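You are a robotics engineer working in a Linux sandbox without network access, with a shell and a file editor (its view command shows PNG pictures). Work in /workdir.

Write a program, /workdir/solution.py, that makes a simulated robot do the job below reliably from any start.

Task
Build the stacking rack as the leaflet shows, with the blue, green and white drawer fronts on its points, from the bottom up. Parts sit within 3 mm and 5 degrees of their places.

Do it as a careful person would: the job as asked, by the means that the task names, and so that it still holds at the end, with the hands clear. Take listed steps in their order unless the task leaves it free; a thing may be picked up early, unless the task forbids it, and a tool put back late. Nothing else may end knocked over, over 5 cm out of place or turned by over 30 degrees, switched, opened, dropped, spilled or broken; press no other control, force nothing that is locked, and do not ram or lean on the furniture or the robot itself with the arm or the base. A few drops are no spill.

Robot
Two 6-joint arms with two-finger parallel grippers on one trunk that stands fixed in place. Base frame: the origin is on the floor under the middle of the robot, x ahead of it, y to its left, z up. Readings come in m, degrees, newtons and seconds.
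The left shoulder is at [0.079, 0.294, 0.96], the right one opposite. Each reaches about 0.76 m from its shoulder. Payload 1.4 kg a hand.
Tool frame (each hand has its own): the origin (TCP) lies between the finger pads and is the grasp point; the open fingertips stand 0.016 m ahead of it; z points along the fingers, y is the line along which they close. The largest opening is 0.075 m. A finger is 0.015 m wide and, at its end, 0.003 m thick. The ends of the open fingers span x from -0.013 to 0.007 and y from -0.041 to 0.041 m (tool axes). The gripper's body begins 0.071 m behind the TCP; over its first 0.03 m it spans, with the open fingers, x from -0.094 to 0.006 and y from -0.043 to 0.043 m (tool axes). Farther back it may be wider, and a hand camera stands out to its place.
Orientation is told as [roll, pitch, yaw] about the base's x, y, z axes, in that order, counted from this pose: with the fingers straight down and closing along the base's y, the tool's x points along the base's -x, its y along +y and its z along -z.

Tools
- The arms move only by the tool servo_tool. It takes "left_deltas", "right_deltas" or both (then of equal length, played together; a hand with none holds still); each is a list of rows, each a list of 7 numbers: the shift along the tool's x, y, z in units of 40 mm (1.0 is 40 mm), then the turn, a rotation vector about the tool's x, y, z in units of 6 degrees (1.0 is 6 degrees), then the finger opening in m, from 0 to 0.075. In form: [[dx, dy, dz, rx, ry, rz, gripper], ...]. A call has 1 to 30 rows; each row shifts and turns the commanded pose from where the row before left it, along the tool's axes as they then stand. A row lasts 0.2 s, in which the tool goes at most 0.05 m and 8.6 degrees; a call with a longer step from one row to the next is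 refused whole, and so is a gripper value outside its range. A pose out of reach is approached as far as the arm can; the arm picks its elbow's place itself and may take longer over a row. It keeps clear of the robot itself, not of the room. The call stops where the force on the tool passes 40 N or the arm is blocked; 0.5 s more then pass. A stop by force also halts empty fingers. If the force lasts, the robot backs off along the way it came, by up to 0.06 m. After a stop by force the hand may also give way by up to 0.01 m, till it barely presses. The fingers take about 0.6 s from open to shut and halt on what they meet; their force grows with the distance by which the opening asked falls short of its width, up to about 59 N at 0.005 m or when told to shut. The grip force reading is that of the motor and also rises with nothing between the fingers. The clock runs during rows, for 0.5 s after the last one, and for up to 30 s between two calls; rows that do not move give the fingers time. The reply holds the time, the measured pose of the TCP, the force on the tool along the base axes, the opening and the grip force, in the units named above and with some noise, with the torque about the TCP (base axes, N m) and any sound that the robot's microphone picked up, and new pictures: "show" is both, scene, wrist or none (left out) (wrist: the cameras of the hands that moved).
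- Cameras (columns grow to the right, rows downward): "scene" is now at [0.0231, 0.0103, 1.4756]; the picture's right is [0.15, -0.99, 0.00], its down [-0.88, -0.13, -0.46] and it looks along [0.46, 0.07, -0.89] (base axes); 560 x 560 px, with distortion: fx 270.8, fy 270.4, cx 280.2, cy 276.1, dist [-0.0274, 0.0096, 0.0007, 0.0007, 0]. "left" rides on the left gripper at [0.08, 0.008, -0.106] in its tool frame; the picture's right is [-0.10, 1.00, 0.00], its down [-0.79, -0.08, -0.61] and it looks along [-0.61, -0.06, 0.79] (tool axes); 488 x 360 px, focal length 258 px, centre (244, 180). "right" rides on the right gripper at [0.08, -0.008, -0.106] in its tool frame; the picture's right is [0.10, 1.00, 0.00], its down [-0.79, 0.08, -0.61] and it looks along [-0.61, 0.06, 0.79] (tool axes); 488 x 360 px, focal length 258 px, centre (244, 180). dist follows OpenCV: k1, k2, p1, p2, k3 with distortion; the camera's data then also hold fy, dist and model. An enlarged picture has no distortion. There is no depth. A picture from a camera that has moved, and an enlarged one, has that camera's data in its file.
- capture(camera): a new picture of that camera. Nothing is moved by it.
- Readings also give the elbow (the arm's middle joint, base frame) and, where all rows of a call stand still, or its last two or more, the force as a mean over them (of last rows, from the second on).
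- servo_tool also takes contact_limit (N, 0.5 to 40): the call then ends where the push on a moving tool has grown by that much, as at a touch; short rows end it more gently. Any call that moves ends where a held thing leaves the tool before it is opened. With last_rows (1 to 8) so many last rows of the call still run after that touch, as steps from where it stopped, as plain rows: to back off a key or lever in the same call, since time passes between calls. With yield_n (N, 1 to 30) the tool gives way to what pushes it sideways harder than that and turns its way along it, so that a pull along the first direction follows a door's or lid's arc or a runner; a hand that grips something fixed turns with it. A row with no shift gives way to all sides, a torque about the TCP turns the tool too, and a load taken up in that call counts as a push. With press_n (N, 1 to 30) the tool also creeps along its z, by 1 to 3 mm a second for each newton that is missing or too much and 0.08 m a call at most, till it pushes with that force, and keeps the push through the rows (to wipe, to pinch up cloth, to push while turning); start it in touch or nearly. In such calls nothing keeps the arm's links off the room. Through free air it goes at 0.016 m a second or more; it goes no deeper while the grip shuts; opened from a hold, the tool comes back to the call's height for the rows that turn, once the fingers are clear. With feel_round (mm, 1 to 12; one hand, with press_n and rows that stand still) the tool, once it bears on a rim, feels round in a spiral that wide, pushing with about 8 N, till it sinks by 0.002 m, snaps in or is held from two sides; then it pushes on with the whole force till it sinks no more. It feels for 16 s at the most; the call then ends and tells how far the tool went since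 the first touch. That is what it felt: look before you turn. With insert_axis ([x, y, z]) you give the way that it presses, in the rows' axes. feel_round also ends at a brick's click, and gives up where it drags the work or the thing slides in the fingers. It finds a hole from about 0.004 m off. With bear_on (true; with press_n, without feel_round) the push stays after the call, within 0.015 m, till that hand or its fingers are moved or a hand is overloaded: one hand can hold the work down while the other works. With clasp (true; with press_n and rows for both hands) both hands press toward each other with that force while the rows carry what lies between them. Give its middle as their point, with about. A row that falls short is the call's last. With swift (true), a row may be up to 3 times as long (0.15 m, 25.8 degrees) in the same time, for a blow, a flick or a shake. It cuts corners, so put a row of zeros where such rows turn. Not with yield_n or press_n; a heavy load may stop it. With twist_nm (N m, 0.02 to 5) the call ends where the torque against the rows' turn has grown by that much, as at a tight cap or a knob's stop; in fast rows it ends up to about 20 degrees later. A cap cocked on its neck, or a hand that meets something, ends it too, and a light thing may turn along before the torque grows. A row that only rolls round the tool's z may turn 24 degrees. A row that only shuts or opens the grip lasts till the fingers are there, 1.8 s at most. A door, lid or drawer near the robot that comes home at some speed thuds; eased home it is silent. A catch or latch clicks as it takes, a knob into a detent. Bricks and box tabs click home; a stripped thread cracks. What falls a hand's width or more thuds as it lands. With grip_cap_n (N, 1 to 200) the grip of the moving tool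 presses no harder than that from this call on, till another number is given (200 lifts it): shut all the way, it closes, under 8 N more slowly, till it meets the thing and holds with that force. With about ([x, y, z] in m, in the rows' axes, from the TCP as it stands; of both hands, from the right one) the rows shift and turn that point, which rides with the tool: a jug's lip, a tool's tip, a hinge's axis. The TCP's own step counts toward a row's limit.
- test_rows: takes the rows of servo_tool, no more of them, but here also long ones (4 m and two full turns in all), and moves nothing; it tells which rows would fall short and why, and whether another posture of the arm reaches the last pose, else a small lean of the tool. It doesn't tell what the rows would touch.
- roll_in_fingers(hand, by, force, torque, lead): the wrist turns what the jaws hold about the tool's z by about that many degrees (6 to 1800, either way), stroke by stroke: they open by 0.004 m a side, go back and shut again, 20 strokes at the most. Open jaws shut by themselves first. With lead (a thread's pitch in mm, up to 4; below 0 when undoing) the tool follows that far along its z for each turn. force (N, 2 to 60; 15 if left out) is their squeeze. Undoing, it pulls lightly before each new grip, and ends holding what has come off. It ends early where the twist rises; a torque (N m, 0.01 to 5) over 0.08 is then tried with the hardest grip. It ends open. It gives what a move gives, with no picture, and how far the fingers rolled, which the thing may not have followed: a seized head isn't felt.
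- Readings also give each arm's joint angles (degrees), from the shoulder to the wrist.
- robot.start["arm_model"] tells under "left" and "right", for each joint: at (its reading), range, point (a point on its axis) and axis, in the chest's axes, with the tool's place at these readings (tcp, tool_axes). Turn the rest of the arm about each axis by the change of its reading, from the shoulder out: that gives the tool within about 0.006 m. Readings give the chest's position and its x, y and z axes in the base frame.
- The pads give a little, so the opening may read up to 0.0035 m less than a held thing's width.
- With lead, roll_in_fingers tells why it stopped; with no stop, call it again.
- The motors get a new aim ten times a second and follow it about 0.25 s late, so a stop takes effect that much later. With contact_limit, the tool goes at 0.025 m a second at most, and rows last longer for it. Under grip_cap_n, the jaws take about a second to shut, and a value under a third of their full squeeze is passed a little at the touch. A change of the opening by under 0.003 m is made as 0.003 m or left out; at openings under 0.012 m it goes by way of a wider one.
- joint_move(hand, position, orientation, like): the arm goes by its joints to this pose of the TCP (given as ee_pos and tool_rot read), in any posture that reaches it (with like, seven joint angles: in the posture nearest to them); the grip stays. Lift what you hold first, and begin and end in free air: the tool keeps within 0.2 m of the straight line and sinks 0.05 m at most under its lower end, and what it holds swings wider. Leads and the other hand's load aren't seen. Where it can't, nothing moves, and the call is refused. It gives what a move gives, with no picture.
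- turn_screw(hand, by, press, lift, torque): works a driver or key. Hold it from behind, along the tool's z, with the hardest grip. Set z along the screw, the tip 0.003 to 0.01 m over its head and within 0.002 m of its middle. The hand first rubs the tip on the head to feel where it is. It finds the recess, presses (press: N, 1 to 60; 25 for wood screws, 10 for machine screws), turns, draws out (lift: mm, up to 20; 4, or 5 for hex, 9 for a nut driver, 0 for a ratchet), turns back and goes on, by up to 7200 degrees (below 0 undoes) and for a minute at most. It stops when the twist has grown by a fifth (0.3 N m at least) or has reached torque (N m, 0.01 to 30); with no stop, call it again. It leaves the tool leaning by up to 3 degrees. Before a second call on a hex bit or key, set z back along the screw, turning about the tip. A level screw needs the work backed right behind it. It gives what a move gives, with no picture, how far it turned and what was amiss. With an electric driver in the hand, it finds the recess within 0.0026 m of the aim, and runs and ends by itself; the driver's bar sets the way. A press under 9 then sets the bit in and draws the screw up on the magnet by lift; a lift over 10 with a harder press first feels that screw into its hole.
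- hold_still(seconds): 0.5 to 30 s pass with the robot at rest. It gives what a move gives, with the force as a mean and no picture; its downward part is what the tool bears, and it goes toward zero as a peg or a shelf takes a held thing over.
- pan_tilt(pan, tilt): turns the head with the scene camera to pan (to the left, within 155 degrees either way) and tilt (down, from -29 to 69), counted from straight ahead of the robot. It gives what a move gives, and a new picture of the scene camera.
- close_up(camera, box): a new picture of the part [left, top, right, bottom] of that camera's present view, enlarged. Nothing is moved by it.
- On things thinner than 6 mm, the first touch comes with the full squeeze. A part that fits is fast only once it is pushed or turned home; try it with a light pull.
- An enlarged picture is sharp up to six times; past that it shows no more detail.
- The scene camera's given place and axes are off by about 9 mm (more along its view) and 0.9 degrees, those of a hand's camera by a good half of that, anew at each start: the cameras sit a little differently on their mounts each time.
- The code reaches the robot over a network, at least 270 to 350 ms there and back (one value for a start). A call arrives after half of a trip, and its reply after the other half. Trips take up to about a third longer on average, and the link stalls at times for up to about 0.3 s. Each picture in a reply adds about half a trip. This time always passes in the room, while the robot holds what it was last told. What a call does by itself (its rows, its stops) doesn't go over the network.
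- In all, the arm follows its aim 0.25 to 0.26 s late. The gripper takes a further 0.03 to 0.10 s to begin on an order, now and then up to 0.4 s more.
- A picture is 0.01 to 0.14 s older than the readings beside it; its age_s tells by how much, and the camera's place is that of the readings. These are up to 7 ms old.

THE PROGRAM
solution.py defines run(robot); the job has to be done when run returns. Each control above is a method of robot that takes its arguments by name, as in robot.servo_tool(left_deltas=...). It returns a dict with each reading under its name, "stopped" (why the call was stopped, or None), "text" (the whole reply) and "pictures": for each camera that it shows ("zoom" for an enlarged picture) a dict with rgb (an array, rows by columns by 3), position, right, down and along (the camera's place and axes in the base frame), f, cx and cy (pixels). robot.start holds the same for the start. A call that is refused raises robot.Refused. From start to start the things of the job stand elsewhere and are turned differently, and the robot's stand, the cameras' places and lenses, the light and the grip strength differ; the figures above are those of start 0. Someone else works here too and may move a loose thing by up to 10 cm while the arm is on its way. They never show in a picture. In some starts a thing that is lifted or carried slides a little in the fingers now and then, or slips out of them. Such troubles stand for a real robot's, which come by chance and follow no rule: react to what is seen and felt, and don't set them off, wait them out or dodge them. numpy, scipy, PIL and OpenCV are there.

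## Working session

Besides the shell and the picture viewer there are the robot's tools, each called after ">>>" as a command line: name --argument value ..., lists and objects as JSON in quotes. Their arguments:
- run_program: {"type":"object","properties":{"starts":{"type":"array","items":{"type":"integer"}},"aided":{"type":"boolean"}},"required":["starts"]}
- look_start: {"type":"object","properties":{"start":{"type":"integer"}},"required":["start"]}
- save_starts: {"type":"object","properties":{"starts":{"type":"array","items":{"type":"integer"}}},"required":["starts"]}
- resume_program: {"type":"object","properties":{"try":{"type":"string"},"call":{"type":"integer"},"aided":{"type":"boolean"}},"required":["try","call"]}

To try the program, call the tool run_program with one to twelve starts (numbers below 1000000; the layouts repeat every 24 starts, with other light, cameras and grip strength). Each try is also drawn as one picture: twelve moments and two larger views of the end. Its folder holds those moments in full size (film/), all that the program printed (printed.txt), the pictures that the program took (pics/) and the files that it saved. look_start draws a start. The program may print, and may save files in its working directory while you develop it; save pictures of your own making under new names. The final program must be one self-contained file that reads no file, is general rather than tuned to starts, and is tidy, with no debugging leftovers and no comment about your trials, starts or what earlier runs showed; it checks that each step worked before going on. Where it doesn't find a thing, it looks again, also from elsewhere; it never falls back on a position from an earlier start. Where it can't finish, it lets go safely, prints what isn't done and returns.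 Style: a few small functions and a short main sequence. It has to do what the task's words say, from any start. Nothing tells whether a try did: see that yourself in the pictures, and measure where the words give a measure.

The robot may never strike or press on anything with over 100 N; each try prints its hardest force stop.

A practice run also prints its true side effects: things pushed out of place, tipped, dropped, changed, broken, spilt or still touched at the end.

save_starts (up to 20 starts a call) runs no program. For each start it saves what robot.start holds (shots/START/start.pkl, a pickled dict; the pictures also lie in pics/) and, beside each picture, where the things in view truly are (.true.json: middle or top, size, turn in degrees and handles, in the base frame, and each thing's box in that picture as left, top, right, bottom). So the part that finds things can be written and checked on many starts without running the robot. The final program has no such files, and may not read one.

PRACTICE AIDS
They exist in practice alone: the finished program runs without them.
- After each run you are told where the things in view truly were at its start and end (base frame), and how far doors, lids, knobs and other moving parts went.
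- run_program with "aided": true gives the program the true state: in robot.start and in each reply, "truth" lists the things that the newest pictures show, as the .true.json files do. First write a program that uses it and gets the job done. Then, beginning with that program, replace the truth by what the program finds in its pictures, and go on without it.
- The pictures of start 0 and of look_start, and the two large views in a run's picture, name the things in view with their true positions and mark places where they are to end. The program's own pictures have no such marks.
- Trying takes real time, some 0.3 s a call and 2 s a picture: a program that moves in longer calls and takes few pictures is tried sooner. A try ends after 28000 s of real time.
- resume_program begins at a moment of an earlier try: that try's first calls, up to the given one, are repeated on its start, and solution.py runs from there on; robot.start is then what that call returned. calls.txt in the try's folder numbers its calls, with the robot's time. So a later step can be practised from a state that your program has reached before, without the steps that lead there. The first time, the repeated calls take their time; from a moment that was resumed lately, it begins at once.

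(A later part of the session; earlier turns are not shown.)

```bash
cd /workdir; cat src/h_plan.py; cat dev/full.py dev/hooks.py dev/exp.py
```

```text
# ---------------------------------------------------------------- grips

GAPE = 14 * MM      # how much wider than a part the fingers open
TIGHT = 2.5         # the cost of a grip that may well fail
ASIDE = 4.0         # the cost of having to put a part aside; an easy grip costs about 0.3
RELAY = 5.5         # the cost of laying a part down and taking it anew


class Grips:
    """Ways to hold a kind of part, as tool poses in its axes.

    A grip may come in askew, from its entry pose; the jaws then swing the part square.
    A blind grip will not do for seating the part, since the camera would not see the pins.
    Grips for a fallen part go in and out along the fingers. They come with rests: pairs of a pose in which
    the part can be let go, and the one into which it then drops.
    """

    def __init__(self, kind, symmetry, rows, rests=None):
        self.shape, self.turns = SHAPES[kind], turn(2, np.arange(symmetry) * 2 * np.pi / symmetry)
        self.rests = rests
        own = Solids([(self.shape, np.eye(4))])
        rows = [row for row in rows if (own.distance(apply(row[0], HAND[:, :3]), 0.05) > HAND[:, 3] + 5 * MM).all()] or rows
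        self.poses, self.swings, self.widths, self.spans, self.costs, self.blind = map(np.array, zip(*rows))
        self.entries = self.swings[:, -1] @ self.poses


def grip_row(x, y, floor, heading, pitch, width, cost=0.0, by_tip=False, skew=0, back=0, blind=False):
    """A grip at (x, y) with the fingertips at the floor's height, or drawn back from there along the fingers.

    With by_tip the fingertips are at (x, y), and not the TCP.
    """
    tool = turn(1, np.pi - pitch * DEG)
    tips = apply(tool, np.array([[6.5, 0, 16], [-5, 0, 16], [0, 0, 16]]))
    lead = by_tip * tips[0 if pitch > 15 else 2, 0]
    pose = shift(x * MM, y * MM, (floor - tips[:, 2].min()) * MM) @ turn(2, heading * DEG) @ shift(-lead * MM) @ tool
    swing = shift(x * MM) @ turn(2, np.linspace(0, skew, 4) * DEG) @ shift(-x * MM)
    span = width / np.cos(skew * DEG) + 30 * abs(np.tan(skew * DEG))
    cost += 0.6 * ((pitch - 15) / 40) ** 2 + abs(skew) / 30
    return pose @ shift(z=-back * MM), swing, width * MM, span * MM, cost, blind


def fallen_rows(rest, places, floor, width, cost, skews=(0,)):
    """Grips from above, from either end, on a part that lies tipped over. The cost depends on the lean along it."""
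    rows = [grip_row(x, 0, floor, heading, pitch, width, cost(pitch if heading else -pitch) + (x / 70) ** 2, True, skew)
            for x in places for heading in (0, 180) for pitch in (-42, -32, -15, 0, 15, 30, 42, 54)
            for skew in skews if pitch > 20 or not skew]
    return [(invert(rest) @ pose, invert(rest) @ swing @ rest, *others) for pose, swing, *others in rows]


PITCHES = (-40, -25, -10, 0, 10, 18, 26, 34, 42, 48, 54)
GRIPS = {
    'base': Grips('base', 2, [grip_row(x, y, 24, heading, pitch, 10) for x, y in PINS[:2]
                              for heading in range(0, 360, 20) for pitch in (0, 15, 30, 42, 50)]),
    'rail': Grips('rail', 2, [*(grip_row(x, 0, 3, 0, pitch, 26, (x / 50) ** 2, True)
                                for x in (-68, -45, -20, 0, 20, 45) for pitch in PITCHES),
                              *(grip_row(x, 0, 3, 0, pitch, 26, (x / 50) ** 2, True, skew)
                                for x in (-58, -30, 0) for pitch in PITCHES[5:-1] for skew in (-35, -20, 20, 35))]),
    'tie': Grips('tie', 2, [grip_row(x, 0, 6.5, 0, pitch, 25, ((x + 32) / 25) ** 2 + (pitch / 45) ** 2, True,
                                     blind=x > -20 or pitch < 10)
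                            for x in (-70, -45, -32, -12, 12) for pitch in PITCHES]),
    'post': Grips('post', 24, [*(grip_row(0, 0, 35, 0, pitch, 22) for pitch in PITCHES),
                               *(grip_row(0, 0, 35, 0, pitch, 22, 1.5, back=11) for pitch in (-42, -36, 54, 60))]),
    'front': Grips('front', 2, [grip_row(0, 0, 22, heading, pitch, 22, abs(np.cos(heading * DEG)) ** 0.5 * (pitch / 32) ** 2)
                                for heading in range(0, 180, 15) for pitch in PITCHES[2:]]),
}
RAKES = Grips('tie', 2, [grip_row(-72, 0, 3, 0, pitch, 25, 0, True) for pitch in PITCHES[5:]])
PRESSES = Grips('tie', 2, [grip_row(x, 0, 12, heading, pitch, 0, abs(x) / 30, True)
                           for x in (0, -20) for heading in range(0, 180, 30) for pitch in PITCHES[3:-1]])
# A rail or tie is righted by taking it by its faces and letting it go tilted so far that it drops on its bottom.
FALLEN = {
    'rail': Grips('rail', 2, [*fallen_rows(TIPPED['rail'][0], (-60, 0, 60), 16, 12, lambda _: 0),
                              *fallen_rows(TIPPED['rail'][2], (-60, 0, 60), 4, 27, lambda _: RELAY),
                              *fallen_rows(TIPPED['rail'][4], (-60, 0, 60), 13, 26, lambda _: RELAY)],
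                  [(tipped(0, 45, 6, 13.5), np.eye(4)), *((tipped(0, angle, 6, height), TIPPED['rail'][2])
                                                        for angle, height in ((138.5, 13), (165, 16)))]),
    'tie': Grips('tie', 2, fallen_rows(TIPPED['tie'][0], (-70, -35, 0, 35, 70), 15.5, 12, lambda _: 0),
                 [(tipped(0, 45, 6, 13), np.eye(4))]),
    'post': Grips('post', 24, [*fallen_rows(TIPPED['post'][0], (-22, 20), 3.5, 22, lambda lean: RELAY * (lean < 30)),
                               *fallen_rows(TIPPED['post'][0], (0,), 3.5, 22, lambda lean: RELAY * (lean < 30), (-40, 0, 40)),
                               *fallen_rows(TIPPED['post'][0], (48,), 5, 10, lambda lean: RELAY)],
                  [(rest, rest) for rest in (np.eye(4), TIPPED['post'][0])]),
}


def grips_for(part):
    return FALLEN[part.kind] if part.tipped() and part.kind in FALLEN else GRIPS[part.kind]


class Scene:
    """What has to be kept clear of: fixed things, and parts that can be put aside at a cost."""

    def __init__(self, world, fixed, movable=()):
        self.world, self.placed, self.fixed = world, fixed, Solids(fixed)
        self.movable = {part: Solids([part.placed()]) for part in movable}

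    def gaps(self, balls):
        return {part: solids.distance(balls[..., :3], 0.07) - balls[..., 3] for part, solids in self.movable.items()}

    def blockers(self, balls):
        return [part for part, gaps in self.gaps(balls).items() if gaps.min() <= 0]

    def arm_cost(self, balls):
        """A cost for each set of balls that grows as things come near; infinite if a fixed thing is in the way."""
        def nearness(gaps):
            cost = 12 * (balls[..., 3] * np.clip(1 - gaps / (16 * MM), 0, 1) ** 3).sum(-1)
            return np.where(gaps.min(-1) > 0, np.minimum(cost, ASIDE - 1), np.inf)

        return (nearness(self.world.clearance(balls, self.fixed))
                + sum(np.minimum(nearness(gaps), ASIDE) for gaps in self.gaps(balls).values()))

    def ground_cost(self, balls):
        """The same for a part that slides over the table."""
        edge = np.minimum(self.world.inland[cells(balls)], self.world.leeway[cells(balls)])
        free = (np.minimum(edge, self.fixed.distance(balls[..., :3], 0.07)) > balls[..., 3]).all(-1)
        return np.where(free, 0, np.inf) + sum(ASIDE * (gaps.min(-1) <= 0) for gaps in self.gaps(balls).values())


def ground(shape, poses, margin):
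    """Balls that cover the ground under a run of poses."""
    balls = place_balls(poses, shape.ground + [0, 0, 0, margin])
    return balls.reshape(balls.shape[:-3] + (-1, 4))


def posture_cost(arm, tools, rise):
    """Joint angles for the tool poses, and a cost that grows near the limits, there or the rise higher."""
    q = arm.joints(tools)
    room = np.minimum(arm.room(q), arm.room(arm.joints(shift(z=rise) @ tools)) + 2 * DEG)
    return q, np.where(room > 4 * DEG, 2 * np.exp(-np.abs(room) / (6 * DEG)), np.inf)


def grip_costs(arms, grips, pose, scene=None, taking=False, useful=None, rise=0.02, gape=GAPE):
    """How awkward each arm, turn of the part and grip is at the pose; infinite where it can't be."""
    poses = pose[..., None, :, :] @ grips.turns
    costs = np.full(pose.shape[:-2] + (len(arms), len(grips.turns), len(grips.poses)), np.inf)
    for i, arm in enumerate(arms):
        chosen = np.flatnonzero(np.isfinite(grips.costs if useful is None else useful[i]))
        tools = poses[..., None, :, :] @ (grips.entries if taking else grips.poses)[chosen]
        q, cost = posture_cost(arm, tools, rise)
        openings = (grips.spans if taking else grips.widths)[chosen] + gape
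        for opening in np.unique(openings) if scene else ():
            these = np.isfinite(cost) & (openings == opening)
            if these.any():
                cost[these] += scene.arm_cost(arm.space(q[these], opening))
        costs[..., i, :, :][..., chosen] = cost + taking * grips.costs[chosen]
    askew = grips.spans > grips.widths
    if scene and taking and askew.any():
        costs[..., askew] += scene.ground_cost(ground(grips.shape, poses[:, None, None] @ grips.swings[askew, 1:], 5 * MM))
    return costs


def cheapest(costs):
    return np.unravel_index(np.argmin(costs), costs.shape)


# ---------------------------------------------------------------- the leaflet

class Descent:
    """How a part is lowered onto a seat (mm).

    It is lined up above the seat to within a tolerance, let go at the drop's height after a push beyond it,
    and has arrived if it is lower than a limit and nearer than the slack.
    """

    def __init__(self, above, tolerance, push, limit, slack=9.0, drop=0, sight=30, gape=GAPE, pinned=False):
        self.above, self.tolerance, self.push, self.limit = above * MM, tolerance * MM, push * MM, limit * MM
        self.slack, self.drop, self.gape, self.pinned = slack * MM, drop * MM, gape, pinned
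        self.rise, self.sight = self.above - self.drop + 8 * MM, self.above + sight * MM


DESCENTS = {'rail': Descent(34, 1.4, 2.5, 22, pinned=True), 'post': Descent(22, 1.4, 2.5, 10, pinned=True),
            'tie': Descent(22, 1.2, 2, 11.7, slack=6, drop=13, sight=10, gape=-5 * MM, pinned=True),
            'front': Descent(7, 1.3, 2, 4, slack=2), 'covered': Descent(7, 1.3, 2, 4, slack=2, sight=8),
            'table': Descent(18, 4, 4, 8, slack=14), 'hook': Descent(12, 2, 2.5, 4.5)}


class Step:
    """One part's seat in the base's axes, and the part that is in it."""

    def __init__(self, name, x, y, z, heading=0):
        self.name, self.kind = name, name.split()[-1]
        self.seat, self.descent = shift(x * MM, y * MM, z * MM) @ turn(2, heading * DEG), DESCENTS[self.kind]
        self.part, self.tries, self.presses = None, 0, 0

    def done(self):
        return bool(self.part and self.part.step is self)

    def offset(self):
        """How far its part is off the seat; a front's turn counts, too."""
        pose = invert(self.seat) @ self.part.local
        return max(norm(pose[:3, 3]), 0.035 * abs(pose[1, 0]) * (self.kind == 'front'))


def leaflet():
    """The steps in the leaflet's order, in groups whose own order is free.

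    A front is also in the two groups after it, since the work on those may shift it.
    """
    groups, below = [], []
    for name, z in zip(FRONTS, (20, 94, 168)):
        front = Step(name, 0, 0, z + 22)
        groups += [[*below, *(Step('rail', x, 0, z, 90) for x in (-85, 85))], [front],
                   [front, *(Step('post', x, y, z + 12) for x, y in PINS)]]
        below = [front]
    groups[-1][1:] = [Step('tie', 0, y, 180) for y in (-64, 64)]
    return groups


# ---------------------------------------------------------------- plans

class Hold:
    """One arm and one grip: the cheapest in a table of costs by arm, turn of the part and grip."""

    def __init__(self, arms, grips, costs):
        self.side, twist, self.row = cheapest(costs)
        self.arm, self.grips, self.cost = arms[self.side], grips, costs.min()
        self.turn, self.width, self.span = grips.turns[twist], grips.widths[self.row], grips.spans[self.row]
        self.pose, self.entry = self.turn @ grips.poses[self.row], self.turn @ grips.entries[self.row]

    def only(self, costs):
        """The table with nothing left in it but this arm and grip."""
        kept = np.full_like(costs, np.inf)
        kept[self.side, :, self.row] = costs[self.side, :, self.row]
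        return kept

    def space(self, poses, gape=GAPE):
        """What the arm takes up when it holds the part at the poses."""
        return self.arm.space(self.arm.joints(poses @ self.pose), self.width + gape).reshape(-1, 4)

    def entry_space(self, pose):
        """What the arm and the swinging part take up as the part is gripped."""
        swing = ground(self.grips.shape, pose @ self.turn @ self.grips.swings[self.row, 1:], 5 * MM)
        return np.r_[self.arm.space(self.arm.joints(pose @ self.entry), self.span + GAPE),
                     swing if self.span > self.width else NO_BALLS]


# A way to rake a rail. With a use, the tie first has to be laid so that it can be taken for that.
Pull = collections.namedtuple('Pull', 'cost rail point heading way tie hold space use', defaults=[None] * 8)


def free_spots(world, shape, rest, solids, avoid, random):
    """Poses on the table that are clear of the solids and of the balls to avoid, and the gap around each."""
    x, y, heading = random.uniform((0.2, -0.7, 0), (0.7, 0.95, 2 * np.pi), (int(3000 * len(shape.ground) ** 0.7), 3)).T
    spots = world.table.pose() @ shift(x, y) @ turn(2, heading) @ rest
    balls = place_balls(spots, shape.ground)
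    edge = np.minimum(world.inland[cells(balls)], world.leeway[cells(balls)]) - 10 * MM
    gaps = (np.minimum(edge, solids.distance(balls[..., :3], 0.07)) - balls[..., 3]).min(1)
    top = world.table.pose()[2, 3] + shape.edges[:, 2].max()
    for ball in avoid[avoid[:, 2] - avoid[:, 3] < top + 10 * MM]:
        near = np.flatnonzero((gaps > 0) & (norm(spots[:, :2, 3] - ball[:2]) < 0.2))
        across = np.maximum(norm(balls[near, :, :2] - ball[:2]) - balls[near, :, 3], 0).min(1)
        gaps[near] = np.minimum(gaps[near], np.hypot(across, max(ball[2] - top, 0)) - ball[3] + 4 * MM)
    kept = np.flatnonzero(gaps > 12 * MM)[:500]
    return spots[kept], gaps[kept]


def trail(pose, point, ways, slowness):
    """Poses through which a part swings into line as it is pulled along each way by one of its points."""
    ways = ways[..., None, :] * np.linspace(0, 1, 9)[:, None]
    first = bearing(-pose[:3, :2] @ point) - bearing(-ways[..., -1:, :])
    lag = np.tan(first / 2)
    angles = 2 * (np.arctan(lag * np.exp(-norm(ways) / slowness)) - np.arctan(lag))
    return shift(ways[..., 0], ways[..., 1]) @ pose @ shift(*point) @ turn(2, angles) @ shift(*-point)


def hook_pose(rail, point, heading):
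    """A tie's pose, sloping down along the heading, with its far hole on the rail's point."""
    return upright(rail @ shift(*point, 16 * MM)) @ turn(2, heading) @ turn(1, 10 * DEG) @ shift(-85 * MM)
def _say(name,text):
    f=globals()[name]
    def g(*a,**k):
        log('>>',name,text(*a,**k),'t=%.0f'%Rec.me.last.get('time',0) if hasattr(Rec.me,'_r') and 'last' in vars(Rec.me) else ''); return f(*a,**k)
    globals()[name]=g
def _pitch(T): return np.degrees(np.arccos(-T[2,2]))
_say('clasp',lambda hold,part:'%s %s cost %.1f skew %d pitch %.0f at %s grip %s head %.0f'%(hold.arm.side,tag(part),hold.cost,hold.span>hold.width,_pitch(part.pose()@hold.pose),part.pose()[:3,3].round(3),(hold.grips.poses[hold.row][:3,3]/MM).round(),bearing(hold.pose[:,1])/DEG%180-90))
_say('put',lambda arm,frame,seat,*a,**k:'%s %s'%(tag(arm.held),(frame.pose()@seat)[:3,3].round(3)))
_say('pull',lambda arm,rail,p,h,way:'%s %s %s'%(tag(rail),p,way))
_say('drag',lambda hold,part,P:(lambda goal:'%s %d'%((goal-part.pose())[:3,3],(bearing(goal[:,0])-bearing(part.pose()[:,0]))/DEG))(P[-1]))
_say('press',lambda hold,part,seat:tag(part))
_say('release',lambda arm,*a,**k:'width %.1f'%(arm.width/MM))
_say('detect_rack',lambda *a:'')
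_misfit=misfit
def misfit(part,seat):
    out=_misfit(part,seat); log('  misfit %.1f %.1f'%(out[0]/MM,out[1]/MM)); return out
_print=print; _SAID=[]
def print(*a,**k):
    if 'file' not in k:
        log('!!',*a)
        if a in _SAID[-3:] or 'test drop' in str(a): return
        _SAID.append(a); a=('[%d]'%Rec.n,*(str(x).replace('Trouble: ','')[:70] for x in a))
    _print(*a,**k)
def _snap(name):
    f=getattr(Job,name)
    def g(self,*a,**k):
        if name in('fit','move_base','rescue'): snapshot(self)
        log('==',name,'done',sum(s.done() for s in self.steps))
        if name=='inspect': _fronts(self,'wrist')
        out=f(self,*a,**k)
        if name=='inspect': _fronts(self,'head'); log('  offs',*['%s %s'%(tag(s.part),((invert(s.seat)@s.part.local)[:3,3]/MM).round(1)) for s in a[0]],out)
        if name=='survey' and self.world.missing(): log('MISSING',*map(tag,self.world.missing()))
        return out
    setattr(Job,name,g)
def _fronts(job,what):
    p=[s.part for s in job.steps if s.kind=='front' and s.part]
    if not p or p[-1].parent is not job.base: return
    p=p[-1]; t=Rec.seen; k=p.name.split()[0]; s=''
    if k in t and 'base' in t: s='true %s'%((np.array(t[k])-t['base'])@job.base.pose()[:3,:2]*1000).round(1)
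    log('FRONT',what,tag(p),(p.local[:2,3]/MM).round(1),s)
for _n in ('inspect','fit','move_base','rescue','survey','seek'): _snap(_n)
_run=run
RESUME=None
def run(robot):
    global RESUME
    robot=Rec(robot)
    try:
        if isinstance(RESUME,list):
            def key(r): return np.ravel([p['position'] for p in (r.get('pictures') or {}).values()] or r['left_ee_pos'])
            def at(run,n):
                f=open('/workdir/runs/%s/calls.pkl'%run,'rb')
                for _ in range(n+1): c=_pk.load(f)
                k=key(c[2]); return np.abs(k-key(robot.start)).max() if len(k)==len(key(robot.start)) else 1e9
            RESUME='/workdir/runs/%s/snap/%04d.pkl'%min(RESUME,key=lambda r:at(*r)); log(RESUME)
        if RESUME:
            job=restore(RESUME); Rec.base=int(RESUME[-8:-4])
            try: globals().get('PRELUDE',lambda job:0)(job); job.build()
            except Trouble as t: print('Giving up',t)
            finally: job.finish()
        else: _run(robot)
    except Exception:
        log(_tb.format_exc()); print('CRASH',_tb.format_exc()[-200:])
    finally:
        log('END calls',Rec.n,'cpu %.0f'%_tm.process_time())

_adopt=Search.adopt
def _ad(me,p,s):
    _adopt(me,p,s)
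    if Rec.n>20: log('>> ADOPT',tag(p),'%.2f/%.0f'%(s.share,s.weight),'table' if s.on_table else 'flat' if s.evidence else 'lean',p.pose()[:3,3].round(3),'tilt %.0f'%np.degrees(np.arccos(p.pose()[2,2].clip(-1,1))))
Search.adopt=_ad


# ======================= development hooks
import pickle as _pk, time as _tm, os as _os, traceback as _tb
np.set_printoptions(precision=2, suppress=True, linewidth=200)
_LOG = open('dev.log', 'w') if not globals().get('REPLAY') else None
def log(*a):
    print('[%d]' % Rec.n, *a, file=_LOG, flush=True)
class Rec:
    n = 0; seen = {}
    def __init__(s, robot):
        s._r = robot; s.start = robot.start; s.Refused = robot.Refused; s.truth = robot.start.get('truth')
        s._f = open('calls.pkl', 'wb') if not globals().get('REPLAY') else None
        s._save('start', {}, robot.start); Rec.me = s
    def _save(s, name, k, r):
        if s._f:
            r = dict(r)
            if 'pictures' in r: r['pictures'] = {c: {a: b for a, b in p.items() if a != 'rgb'} for c, p in r['pictures'].items()}
            _pk.dump((name, k, r), s._f); s._f.flush()
    def __getattr__(s, name):
        def f(**k):
            r = getattr(s._r, name)(**k); Rec.n += 1; s._save(name, k, r); s.last = r
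            if r.get('truth'):
                s.truth = r['truth']
                for o in s.truth: Rec.seen[o['name'].split()[0 if 'front' in o['name'] else -1]] = o.get('centre')
            if r.get('stopped') or 'sound' in r.get('text', ''): log('STOP/SOUND', r.get('stopped'), [l for l in r['text'].split('\n') if 'sound' in l])
            return r
        return f
_observe = World.observe
def observe(self, view, balls=NO_BALLS, doubts=(), limit=0.5):
    before = view.camera.pose(); held = [p for p in self.known() if isinstance(p.parent, Arm)]; hb = [p.local for p in held]
    out = _observe(self, view, balls, doubts, limit); d = to_step(invert(before) @ view.camera.pose())
    log('  see cam%.1fmm/%.2f' % (norm(d[:3]) / MM, norm(d[3:]) / DEG), ' '.join('%s%s:%.2f' % ('*' * (p in doubts), tag(p), s) for p, s in out.items()),
        *['inhand %s' % (to_step(invert(b) @ p.local) / [MM, MM, MM, DEG, DEG, DEG]).round(1) for p, b in zip(held, hb)])
    if globals().get('ON_VIEW'): ON_VIEW(self, view, balls, out)
    return out
World.observe = observe
def tag(p): return p.name[:2] + str(p.slot.start // 6 - 1)
class _P(_pk.Pickler):
    def persistent_id(s, o):
        if isinstance(o, type) and globals().get(o.__name__) is o: return o.__name__
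        if isinstance(o, Rec): return 'ROBOT'
class _U(_pk.Unpickler):
    def persistent_load(s, i): return getattr(Rec, 'me', None) if i == 'ROBOT' else globals()[i]
def snapshot(job):
    if not globals().get('REPLAY'):
        _os.makedirs('snap', exist_ok=True)
        with open('snap/%04d.pkl' % (Rec.n + Rec.base), 'wb') as f: _P(f).dump(job)
def restore(path):
    with open(path, 'rb') as f: return _U(f).load()
Rec.base = 0

# ---- experiment: pulls only
ANGLES=(60,110); SINKS=2.5
def truth_of(reply,kind,at):
    T=[o for o in reply.get('truth') or [] if kind in o['name']]
    o=min(T,key=lambda o:norm(np.array(o['centre'])-at),default=None)
    return o if o and norm(np.array(o['centre'])-at)<.15 else None
def ticket():
    for i in range(99):
        try: _os.mkdir('/workdir/dev/tk/%d'%i); return i
        except FileExistsError: pass
VAR=[(2.5,8),(10,0),(10,8),(20,0)][ticket()%4]
def pull(arm, rail, point, heading, way):
    table = arm.world.table; sinks,back=VAR
    hook = put(arm, rail, invert(rail.pose()) @ hook_pose(rail.pose(), point, heading), DESCENTS['hook'])
    tool = shift(z=-sinks * MM) @ rail.pose() @ hook @ invert(arm.held.local)
    u=unit(way); at=rail.pose()[:3,3]
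    r=arm.drive(arm.joints(tool[None]),show=True); o0=truth_of(r,'rail',at); out=[]
    for k in range(0,int(norm(way)/MM)-10,24):
        S=(k+np.array([6,12,18,24]+[24-back/2,24-back]*bool(back)))*MM
        r=arm.drive(arm.joints(shift(*np.outer(u,S))@tool),show=True,rest=0)
        o=truth_of(r,'rail',at); t=truth_of(r,'tie',arm.held.pose()[:3,3])
        if o: at=np.array(o['centre']); out.append('%.0f/%d/%d'%((at-o0['centre'])@u*1e3,o['yaw'],o['tilt']))
        if t: out.append('(%s %s)'%(t['tilt'],t['foot_top_z']))
        out.append('z%.1f'%((arm.held.pose()[2,3]-table.pose()[2,3])*1e3))
    log('PULL',VAR,o0['yaw'],*out)
    arm.rise(0.05); rail.misses = 2; Job.pulled=True
_w=Job.ways_to_pull
def ways(self,rail,scene):
    for w in _w(self,rail,scene):
        a=np.degrees(np.arccos(unit(w[3])@rail.pose()[:3,0]*np.sign(w[2][0])))
        if ANGLES[0]<a<ANGLES[1] and norm(w[3])>.09: yield w
Job.ways_to_pull=ways; Job.pulled=False
def once(self):
    if Job.pulled: return True
    rails=[p for p in self.world.loose() if p.kind=='rail']
    self.free([max(rails,key=lambda p:min(norm(p.pose()[:2,3]-a.linkage.hub[:2]) for a in self.arms))])
def _b(self):
    global JOB
    JOB=self; self.repeat(lambda:once(self)); self.survey()
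Job.build=_b
```

```bash
cd /workdir; cat src/g_arm.py; cat src/e_world.py; cat dev/ed.py dev/sm.sh dev/lg.sh dev/vec.py dev/drop.py
```

```text
# ---------------------------------------------------------------- the arms

STIFFNESS = np.array([80, 80, 80, 10, 10, 10.0])            # N m a radian
SHAKE = np.outer([0.8, -0.62, 0.46, -0.32, 0.2, -0.1, 0], [1, 0, 0, 0, 1, 1]) * DEG  # frees joints from friction
LEANS = np.arange(-40, 20) * DEG
STRAIGHT = 15 * DEG                                         # with a straighter elbow the arm is unsteady
CRUISE = 0.11                                               # over the table; clears a standing post
WEIGHTS = {'front': 2.6, 'post': 0.6, 'rail': 0.25, 'tie': 0.3, 'base': 0.0}  # N


def ball_row(a, b, radius):
    """Balls that fill the space between two centres (mm)."""
    count = 1 + int(np.ceil(norm(np.subtract(b, a)) / (1.4 * radius)))
    return np.c_[np.linspace(a, b, count), np.full(count, radius)] * MM


FINGER = np.concatenate([ball_row((6.5 - r, r, z), (back + r, r, z), r) for z, back, r in (
    (14.3, -6.5, 1.7), (10.5, -10, 2.2), (5.5, -14, 2.9), (-1, -19, 3.7), (-9, -26, 4.9), (-19, -36, 6.5),
    (-32, -52, 9.5), (-50, -92, 14))])
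HAND = np.concatenate([*(ball_row((-6, y, -77), (-85, y, -77), 14) for y in (-33, -11, 11, 33)),
                       ball_row((-44, 0, -110), (-44, 0, -175), 30), ball_row((-85, -15, -97), (-85, 15, -97), 15),
                       ball_row((-5, 0, -122), (65, 0, -122), 9), ball_row((86, -8, -122), (86, 8, -122), 15)])
LINKS = {2: ball_row((0, 0, 0), (0, 0, 252), 38),
         3: np.r_[ball_row((-45, 0, 74), (-80, 0, 74), 32), ball_row((-45, 0, 30), (-45, 0, 30), 35)]}


def place_balls(poses, balls):
    centres = apply(poses, balls[:, :3])
    return np.concatenate([centres, np.broadcast_to(balls[:, 3:], centres.shape[:-1] + (1,))], -1)


def hand_balls(opening):
    finger = FINGER + [0, opening / 2, 0, 0]
    return np.r_[finger, finger * [1, -1, 1, 1], HAND]


class Arm:
    """One arm: where its tool truly is, and how to bring it somewhere.

    Joint angles are those of the readings; poses are true ones.
    """

    def __init__(self, robot, world, side):
        self.robot, self.world, self.side, self.held, self.grips = robot, world, side, None, None
        belief, start = world.belief, robot.start
        self.linkage = Linkage(start['arm_model'][side], np.array(start['chest position']))
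        self.root = Frame(belief, None, np.eye(4), spread(2, 2, 2, 0.1, 0.1, 0.1))
        self.offset, self.drift = Angles(belief, np.eye(6) * (2.5 * DEG) ** 2), Angles(belief, DRIFT)
        self.aim = self.reading(start)
        self.q, self.width = self.linkage.inverse(self.aim), start[side + '_grip_width']
        self.opening, self.lag = self.width, np.zeros(6)
        mount = invert(self.aim) @ camera_pose(start['pictures'][side])
        self.camera = Frame(belief, self, mount, spread(4, 4, 5, 0.7, 0.7, 0.7))
        self.home = np.array([90 if side == 'left' else -90, 0, 80, 80, 0, 0]) * DEG

    def reading(self, reply):
        pose = shift(*reply[self.side + '_ee_pos'])
        pose[:3, :3] = Rotation.from_euler('xyz', reply[self.side + '_tool_rot'], degrees=True).as_matrix()
        return pose @ turn(1, np.pi)

    def true(self, q):
        return q + self.offset.value + self.drift.value

    def pose(self, q=None):
        return self.root.pose() @ self.linkage.forward(self.true(self.q if q is None else q))

    def level_axes(self):
        """Ahead, aside and up for the hand, as columns."""
        aside = unit(self.pose()[:3, 1] * (X + Y))
        return np.c_[np.cross(aside, Z), aside, Z]

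    def jacobian(self):
        out = self.root.jacobian()
        out[:, self.offset.slot] = out[:, self.drift.slot] = adjoint(self.root.pose()) @ self.linkage.screws(self.true(self.q))
        return out

    def joints(self, poses):
        return self.linkage.inverse(invert(self.root.pose()) @ poses) - self.true(0)

    def room(self, q):
        """The angle that is left to the nearest joint limit, or to a nearly straight elbow."""
        straight = np.minimum(q, self.true(q))[..., 2] - self.linkage.bend - STRAIGHT
        return np.minimum(np.minimum(q - self.linkage.low, self.linkage.high - q).min(-1), straight)

    def allowed(self, q):
        """The nearest joint angles that may be asked for."""
        lack = np.maximum(self.linkage.bend + STRAIGHT - DEG - q[..., 2:3], 0)
        return np.clip(q + lack * [0, -0.5, 1, -0.5, 0, 0], self.linkage.low + 1.5 * DEG, self.linkage.high - 1.5 * DEG)

    def nearest(self, poses):
        """Joint angles for poses in free air; to reach them, the tool leans about its TCP as little as will do."""
        x, y, z = np.moveaxis(poses[..., None, :3, 3], -1, 0)
        pivots = shift(x, y, z) @ turn(2, np.arctan2(y - self.linkage.hub[1], x - self.linkage.hub[0]))
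        q = self.joints(pivots @ turn(1, LEANS) @ invert(pivots) @ poses[..., None, :, :])
        best = (np.abs(LEANS) + 8 * np.maximum(4 * DEG - self.room(q), 0)).argmin(-1)
        return self.allowed(np.take_along_axis(q, best[..., None, None], -2)[..., 0, :])

    def balls(self, q, opening, load=NO_BALLS):
        """The space that the arm takes up, with a load that is given in the tool's axes."""
        frames = [self.root.pose() @ frame for frame in self.linkage.frames(self.true(q))]
        return np.concatenate([place_balls(frames[-1], np.r_[hand_balls(opening), load]),
                               *(place_balls(frames[link], balls) for link, balls in LINKS.items())], -2)

    def space(self, q, opening):
        """The arm's balls, each with a margin that grows with its distance from the fingers."""
        balls = self.balls(q, opening)
        far = norm(balls[..., :3] - self.pose(q)[..., None, :3, 3])
        balls[..., 3] += np.clip(0.06 * far - 2 * MM, 0, 0.012)
        return balls

    def droop(self, q):
        """How far the held part's weight bends each joint."""
        if not self.held:
            return np.zeros(6)
        force, centre = WEIGHTS[self.held.kind] * Z, (self.pose(q) @ self.held.local)[:3, 3]
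        return self.linkage.screws(self.true(q)).T @ np.r_[force, np.cross(centre, force)] / STIFFNESS

    def lead(self, q):
        """Where to aim so that the tool, with its lag and load, comes to rest at those joint angles."""
        pose = self.linkage.forward(self.allowed(q) + self.droop(q))
        pose = upright(pose) @ from_step(self.lag) @ invert(upright(pose)) @ pose
        return self.linkage.forward(self.allowed(self.linkage.inverse(pose)))

    def learn(self, goal, share, most):
        """Adds a share of the tool's miss to the lag, up to the most in shift and in turn."""
        miss = np.r_[(goal - self.pose())[:3, 3], to_step(goal @ invert(self.pose()))[3:]]
        self.lag = np.clip(self.lag + share * miss, -np.repeat(most, 3), np.repeat(most, 3))

    def drive(self, path, opening=None, rest=1, show=False):
        """Follows joint angles row by row. Gives the reply."""
        if any(self.room(q) < -30 * DEG for q in path):
            raise Trouble(f'the way leads out of the {self.side} arm\'s reach')
        self.opening = np.clip(self.opening if opening is None else opening, 0, 0.075)
        rows = []
        for aim in map(self.lead, path):
            while norm(to_step(invert(self.aim) @ aim)) > 1e-6:
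                step = to_step(invert(self.aim) @ aim)
                step /= np.ceil(max(norm(step[:3]) / 0.048, norm(step[3:]) / (8.3 * DEG)))
                rows.append([*(step[:3] / 0.04), *(step[3:] / (6 * DEG)), self.opening])
                self.aim = self.aim @ from_step(step)
        rows += [[0, 0, 0, 0, 0, 0, self.opening]] * max(rest, not rows)
        for first in range(0, len(rows), 30):
            deltas = {self.side + '_deltas': np.array(rows[first:first + 30], float).tolist()}
            reply = self.robot.servo_tool(**deltas, show='wrist' if show and first + 30 >= len(rows) else 'none')
            self.sense(reply)
            if reply['stopped'] or 'out of reach' in reply['text']:
                self.regain(reply)
                raise Trouble(f"the {self.side} arm fell short: {reply['stopped'] or 'out of reach'}")
        self.world.brush(place_balls(self.pose(), hand_balls(self.width)))
        return reply

    def sense(self, reply):
        q = self.linkage.inverse(self.reading(reply))
        keep = np.exp(-np.abs(q - self.q).max() / (30 * DEG) - 0.01)
        self.drift.value *= keep
        self.world.belief.loosen(self.drift, (1 - keep ** 2) * DRIFT, keep)
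        self.q, self.width = q, reply[self.side + '_grip_width']

    def regain(self, reply):
        """After a stop the robot's aim is unknown, so it is set to where the tool stands."""
        self.aim = self.reading(reply)
        with contextlib.suppress(self.robot.Refused):
            self.sense(self.robot.joint_move(hand=self.side, position=reply[self.side + '_ee_pos'],
                                             orientation=reply[self.side + '_tool_rot'],
                                             like=reply[self.side + '_joint angles']))

    def sweep(self, a, b, step=0.035):
        """Joint angles that lead evenly from one posture to another."""
        poses = self.linkage.forward(np.linspace(a, b, 6))
        steps = np.array([to_step(invert(one) @ other) for one, other in zip(poses, poses[1:])])
        count = int(np.ceil(5 * max(norm(steps[:, :3]).max(), 0.3 * norm(steps[:, 3:]).max(), 1e-6) / step))
        return np.linspace(a, b, count + 1)[1:]

    def route(self, goal, opening):
        """A path to the goal's joint angles that keeps clear of everything."""
        solids, load = self.world.solids(self.held), NO_BALLS
        if self.held:
            load = apply(self.held.local, self.held.shape.edges[::3, :3])
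            load = np.c_[load, np.full(len(load), MM)]
        ends = self.pose(np.array([self.q, goal]))[:, :3, 3]

        @functools.cache
        def tightest(a, b):
            path = self.sweep(a, b, 0.015)
            away = norm(self.pose(path)[:, None, :3, 3] - ends).min(1)
            gaps = self.world.clearance(self.balls(path, opening, load), solids).min(1)
            return gaps[gaps < 0.35 * away - 2 * MM].min(initial=np.inf)

        def stations(q):
            out = turn(2, q[0])[:3, 0]
            moves = np.array([up * Z - back * out for up in (0, 0.03, 0.06, 0.1, 0.15, 0.21) for back in (0, 0.06, 0.14)])
            found = np.r_[[q], self.nearest(shift(*moves[1:].T) @ self.pose(q))]
            balls = self.balls(found, opening, load)
            low = np.maximum(self.world.table.pose()[2, 3] + CRUISE - (balls[..., 2] - balls[..., 3]).min(1), 0)
            brink = np.maximum(0.08 - self.world.inland[cells(self.pose(found)[:, :3, 3])], 0) * bool(self.held)
            return zip(norm(moves) + 5 * low * (norm(ends[0, :2] - ends[1, :2]) > 0.06) + 2 * brink, found)

        pairs = sorted(itertools.product(stations(self.q), stations(goal)), key=lambda pair: pair[0][0] + pair[1][0])
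        for gap, ((_, a), (_, b)) in itertools.product((0.022, 0.01, 0.003, -0.003), pairs):
            if all(tightest(tuple(one), tuple(other)) > gap for one, other in ((self.q, a), (b, goal), (a, b))):
                return np.concatenate([self.sweep(self.q, a), self.sweep(a, b), self.sweep(b, goal)])
        raise Trouble(f'the {self.side} arm has no clear path')

    def travel(self, goal, opening=None):
        self.drive(self.route(goal, max(self.width, opening or 0)), opening)

    def hover(self, goal, learning):
        """Comes down on the goal from just above it, and learns by how much the tool lags."""
        down = self.allowed(self.joints(shift(z=np.linspace(8 * MM, 0, len(SHAKE))) @ goal))
        reply = self.drive(np.r_[self.sweep(self.q, down[0], 0.025), down + SHAKE], show=True)
        self.learn(goal, learning, (15 * MM, 3 * DEG))
        return reply

    def plumb(self, goal, start, end, step, show=False, up=Z):
        """Moves straight between two heights over the goal, and at the end no longer bears what it holds."""
        heights = np.linspace(start, end, 2 + int(abs(end - start) / step))[1:]
        path = self.joints(shift(*np.outer(up, heights)) @ goal)
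        return self.drive(np.r_[path, path[-1] - np.outer([0.5, 1], self.droop(path[-1]))], show=show)

    def rise(self, height, up=Z):
        """Goes straight up, slowly at first, as far as the joints allow."""
        heights = np.r_[3, 6, 10, 15, 21, 28, np.arange(40, 200, 15)] * MM
        self.drive(self.nearest(shift(*np.outer(up, heights[heights <= height + MM])) @ self.pose()))

    def grip(self, opening):
        self.drive([], opening, rest=3)

    def picture(self):
        """A reply with a picture that is taken once the arm is at rest."""
        return self.drive([], show=True)

    def fingers(self):
        """The balls of the hand that can be in its camera's view."""
        return place_balls(self.pose(), hand_balls(self.width)[:2 * len(FINGER) + 24])

    def view(self, reply):
        return View(reply['pictures'][self.side], self.camera)

    def look(self, reply, doubts=(), limit=0.5):
        """Brings the world up to date with the hand camera's picture in the reply."""
        return self.world.observe(self.view(reply), self.fingers(), doubts, limit)


# ---------------------------------------------------------------- the table and what is on it

FRONTS = ['blue front', 'green front', 'white front']
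STOCK = ['base', *FRONTS, *['tie'] * 2, *['rail'] * 6, *['post'] * 8]
NO_BALLS = np.zeros((0, 4))
BRUSHED = spread(1.8, 1.8, 0, 0, 0, 0.8)
DRIFT = np.diag((np.array([0.15, 0.15, 0.2, 0.25, 0.25, 0.25]) * DEG) ** 2)     # of the joints' errors with posture
SHOULDERS = np.array([[0.06, -0.3, 0.96], [0.06, 0.3, 0.96]])
CELL = 3 * MM
GRID = np.stack(np.meshgrid(np.arange(0.12, 0.98, CELL), np.arange(-0.75, 1.1, CELL), indexing='ij'), -1)


def cells(points):
    """Index of the grid cells under the points."""
    index = np.round((points[..., :2] - GRID[0, 0]) / CELL).astype(int)
    return tuple(np.moveaxis(np.clip(index, 0, np.array(GRID.shape[:2]) - 1), -1, 0))


class World:
    """The parts, and the work of keeping their poses in step with the pictures."""

    def __init__(self):
        self.belief = Belief()
        self.table = Frame(self.belief, None, shift(z=0.74), spread(0, 0, 10, 0, 0, 0))
        self.parts = [Part(self.table, name) for name in STOCK]
        self.base = self.parts[0]
        self.inland = self.leeway = np.ones(GRID.shape[:2], np.float32)
        self.vacant = []

    def known(self, *but):
        return [part for part in self.parts if part.found and part not in but]

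    def missing(self):
        return [part for part in self.parts if not part.found]

    def loose(self, *but):
        return [part for part in self.known(self.base, *but) if not part.step]

    def plate(self):
        """The rack's topmost plate: the base, or a front on it."""
        fronts = [part for part in self.known() if part.kind == 'front' and part.parent is self.base]
        return max((part for part in fronts if norm(part.local[:2, 3]) < 0.02),
                   key=lambda part: part.local[2, 3], default=self.base)

    def covered(self, part):
        """Whether it is a front on the rack with a rail above it, so that it can be lifted only a little."""
        x, y, z = (invert(self.base.pose()) @ part.pose())[:3, 3]
        rails = [other.step.seat[2, 3] for other in self.known() if other.kind == 'rail' and other.step]
        return part.kind == 'front' and np.hypot(x, y) < 0.06 and z + 0.03 < max(rails, default=0)

    def levels(self):
        """Heights at which a fallen part may lie: the table's, and the rack's three topmost."""
        tops = {round(part.step.seat[2, 3] + 2 * part.shape.solids[0, 5], 3) for part in self.known() if part.step}
        return [0.0, *sorted({20 * MM, *tops})[-3:]]

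    def levelled(self, pose):
        """The pose, laid flat on the table."""
        return self.table.pose() @ shift(*pose[:2, 3]) @ turn(2, bearing(pose[:, 0]))

    def mirage(self, pose):
        """Whether a part has been looked for there in vain, again and again."""
        return sum(norm((pose - place)[:2, 3]) < 0.015 for place in self.vacant) > 2

    def solids(self, *but):
        return Solids(part.placed() for part in self.known(*but))

    def clearance(self, balls, solids):
        """The gap around each ball: to the table, the solids, tall strange things and the robot's own body."""
        centres, radii = balls[..., :3], balls[..., 3]
        height = centres[..., 2] - self.table.pose()[2, 3]
        strange = np.hypot(self.leeway[cells(centres)] - 8 * MM, np.maximum(height - 0.35, 0))
        body = norm(centres - np.clip(centres, *SHOULDERS)) - 0.105
        return np.min([height, strange, body, solids.distance(centres, 0.07)], 0) - radii

    def brush(self, balls):
        """Allows for a small shift of each part that the balls may have touched."""
        for part in filter(Part.slides, self.known(self.base)):
            if (Solids([part.placed()]).distance(balls[:, :3], 0.07) - balls[:, 3]).min() < 1.5 * MM:
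                self.belief.loosen(part, part.doubt(BRUSHED))

    def relation(self, view, part):
        """Jacobian and covariance of the part's pose as the camera sees it."""
        jacobian = adjoint(invert(part.pose())) @ (part.jacobian() - view.camera.jacobian())
        return jacobian, jacobian @ self.belief.cov @ jacobian.T

    def register(self, view, outlines, unknown, doubt):
        """Aligns the given parts roughly, all at once. If that goes badly, the unknown may be off by the doubt."""
        if sum(len(points) for points, _ in outlines.values()) < 40:
            return
        lead = min(outlines, key=lambda part: np.trace(self.relation(view, part)[1][:3, :3]))
        moves = {part: invert(lead.pose()) @ part.pose() for part in outlines}
        points = np.concatenate([apply(moves[part], outlines[part][0]) for part in outlines])
        tangents = np.concatenate([outlines[part][1] @ moves[part][:3, :3].T for part in outlines])
        every = 1 + len(points) // 400
        outline = lead.pose(), points[::every], tangents[::every]
        jacobian, cov = self.relation(view, lead)
        share, step = view.fit(*outline, cov, cov)[:2]
        if share < 0.8 and doubt.any():
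            cov = cov + jacobian[:, unknown.slot] @ doubt @ jacobian[:, unknown.slot].T
            wide = view.fit(*outline, cov, cov)
            if wide[0] > max(share + 0.05, 0.55):
                self.belief.loosen(unknown, doubt)
                step = wide[1]
        slopes = view.linearise(*outline)[2]
        gram = np.einsum('ijk,ijl->kl', slopes, slopes) / len(slopes)
        self.belief.fuse(jacobian, gram, gram @ step)

    def align(self, view, part, outline, doubt=None):
        """Fits one part; if that goes badly, it is sought as far off as the doubt. Gives the share that matched."""
        jacobian, cov = self.relation(view, part)
        share, _, information, pull = view.fit(part.pose(), *outline, cov, cov)
        if doubt is None and part.slides() and part is not self.base and len(outline[0]) >= 40:
            doubt = part.doubt(3 * BRUSHED)
        if doubt is not None and share < 0.88:
            wide = view.fit(part.pose(), *outline, cov + doubt, cov + doubt)
            if wide[0] > max(share + 0.08, 0.55):
                self.belief.loosen(part, doubt)
                share, _, information, pull = wide
        if share > 0.4:
            self.belief.fuse(jacobian, information, pull)
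        return share

    def observe(self, view, balls=NO_BALLS, doubts=(), limit=0.5):
        """Updates everything from one picture. Gives the matched share of each part in sight."""
        def outlines(parts):
            solids = self.solids()
            drawn = {part: view.outline(*part.placed(), solids, balls) for part in parts}
            return {part: outline for part, outline in drawn.items() if len(outline[0]) >= 14}

        near = [part for part in self.known() if norm((part.pose() - view.camera.pose())[:3, 3]) < limit]
        resting = outlines(part for part in near if part.parent in (self.table, self.base))
        rack = {part: outline for part, outline in resting.items() if part is self.base or not part.slides()}
        arm = view.camera.parent
        self.register(view, resting, *(arm.drift, 8 * DRIFT) if arm else (view.camera, 0 * DRIFT))
        self.register(view, rack, self.base, 3 * BRUSHED)
        seen = outlines(near)
        order = sorted(seen, key=lambda part: (part in doubts, -len(seen[part][0])))
        shares = {part: self.align(view, part, seen[part], dict(doubts).get(part)) for part in order}
        for part, share in shares.items():
            part.misses = 0 if share > 0.45 else part.misses + (share < 0.3 and len(seen[part][0]) >= 40)
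        return shares
def sub(f,a,b,n=1):
    import glob
    p=glob.glob(f'/workdir/src/{f}_*.py')[0]; s=open(p).read()
    assert s.count(a)>=1,(f,a[:60]); assert n==0 or s.count(a)==n,(f,s.count(a),a[:60]); open(p,'w').write(s.replace(a,b))
def swap(f,start,end,new):
    """replaces from the start marker up to (not including) the end marker; end None = end of file"""
    import glob
    p=glob.glob(f'/workdir/src/{f}_*.py')[0]; s=open(p).read(); i=s.index(start); j=len(s) if end is None else s.index(end,i+1)
    open(p,'w').write(s[:i]+new+s[j:])
#!/bin/bash
# short story of runs
for d in /workdir/runs/$1; do echo "=== $(basename $d)"; python3 - $d <<'P'
import sys,re
out=[];n=0
for l in open(sys.argv[1]+'/dev.log'):
    m=re.match(r'\[(\d+)\] (.*)',l)
    if not m: continue
    n,t=m.groups(); w=t.split()
    if w[:2]==['>>','clasp']: out.append('\n'*0+'[%s]%s:%s%s'%(n,w[2][0].upper(),w[3],'s'*int(w[7])))
    elif w[:2]==['>>','put']: out.append('>'); tries=0
    elif w[:1]==['misfit']: out[-1]+='.'; last=w[1]+'/'+w[2]
    elif w[:2] in(['>>','drag'],['>>','pull'],['>>','press'],['>>','topple']): out.append('[%s]'%n+t[3:].upper().split('T=')[0])
    elif w[:2]==['>>','ADOPT']: out.append('<%s>'%re.sub(r' +',' ',t[9:]))
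    elif 'test drop' in t: pass
    elif w[:1]==['!!']: out.append('[%s]'%n+t.replace('Trouble: ','').replace('the ','')[:90])
    elif w[:2]==['FRONT','head']: out.append('{%s}'%t[11:].replace('  ',' ').replace('[ ','['))
    elif w[:2] in(['==','seek'],['>>','detect_rack']) or w[0]=='MISSING': out.append('[%s]'%n+t[:40])
    elif w[:2]==['==','survey']: out.append('S')
    elif w[0] in('STOP/SOUND','END','FINAL'): out.append('[%s]'%n+t[:24]+'..'+t[45:90] if w[0]!='END' else t)
print(' '.join(out))
P
done
#!/bin/bash
# lg.sh RUN from to [width]: compact log
awk -F'[][]' -v a=$2 -v b=$3 '$2>=a && $2<=b' /workdir/runs/$1/dev.log | sed 's/inhand/ih/; s/  */ /g' | cut -c1-${4:-150}
def vec(arm):
    part=arm.held; base=arm.world.base
    seats=np.concatenate([base.pose()@s.seat@GRIPS[part.kind].turns for s in JOB.steps if s.kind==part.kind]); T=part.pose()
    s=seats[(norm((seats-T)[:,:3,0])+20*norm((seats-T)[:,:3,3])).argmin()]
    l=unit(arm.pose()[:3,1]*(X+Y)); f=np.cross(l,Z); e=(T-s)[:3,3]*1e3; r=to_step(T@invert(s))[3:]/DEG
    return np.array([e@f,e@l,e[2],r[2],r@l]).round(1)
_ch=check_hold
def check_hold(arm,reply,target=None):
    _ch(arm,reply,target)
    v=vec(arm)
    if arm.held.kind in('tie','rail') and np.abs(v[:3]).max()<40: log('  VEC',v)
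_build=Job.build
def _b(self):
    global JOB
    JOB=self; return _build(self)
Job.build=_b
# ---- development only: lets go of carried parts at random moments, to try the recovery
_R=None; _COUNT=[None]; DROP_P=dict(post=0.15,rail=0.35,tie=0.35,front=0.2)
_take=take
def take(hold,part):
    global _R
    if _R is None: _R=np.random.default_rng(int(abs(Rec.me.start['left_ee_pos'][0]*1e4+Rec.me.start['right_ee_pos'][1]*1e5+Rec.me.start['pictures']['scene']['position'][0]*1e6)))
    _COUNT[0]=int(_R.integers(8,42)) if _R.random()<DROP_P[part.kind] and not part.tipped() else None
    _take(hold,part)
_ga=Rec.__getattr__
def _getattr(s,name):
    f=_ga(s,name)
    if name!='servo_tool': return f
    def g(**k):
        arm=next((a for a in globals()['JOB'].arms if a.held and a.side+'_deltas' in k),None) if 'JOB' in globals() else None
        if not arm or _COUNT[0] is None: return f(**k)
        key=arm.side+'_deltas'; rows=np.array(k[key])
        if rows[0,6]>0: _COUNT[0]=None; return f(**k)
        if _COUNT[0]>=len(rows): _COUNT[0]-=len(rows); return f(**k)
        i=_COUNT[0]; _COUNT[0]=None; rows=np.r_[rows[:i+3],np.zeros((2,7))]; rows[i:,6]=0.036
        r=f(**{key:rows.tolist(),'show':'none'}); arm.sense(r); P=arm.held.pose()[:3,3]
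        log('!! DROP',tag(arm.held),P.round(2),'from rack %.2f'%norm((P-arm.world.base.pose()[:3,3])[:2]))
        return dict(r,stopped='test drop')
    return g
Rec.__getattr__=_getattr
```

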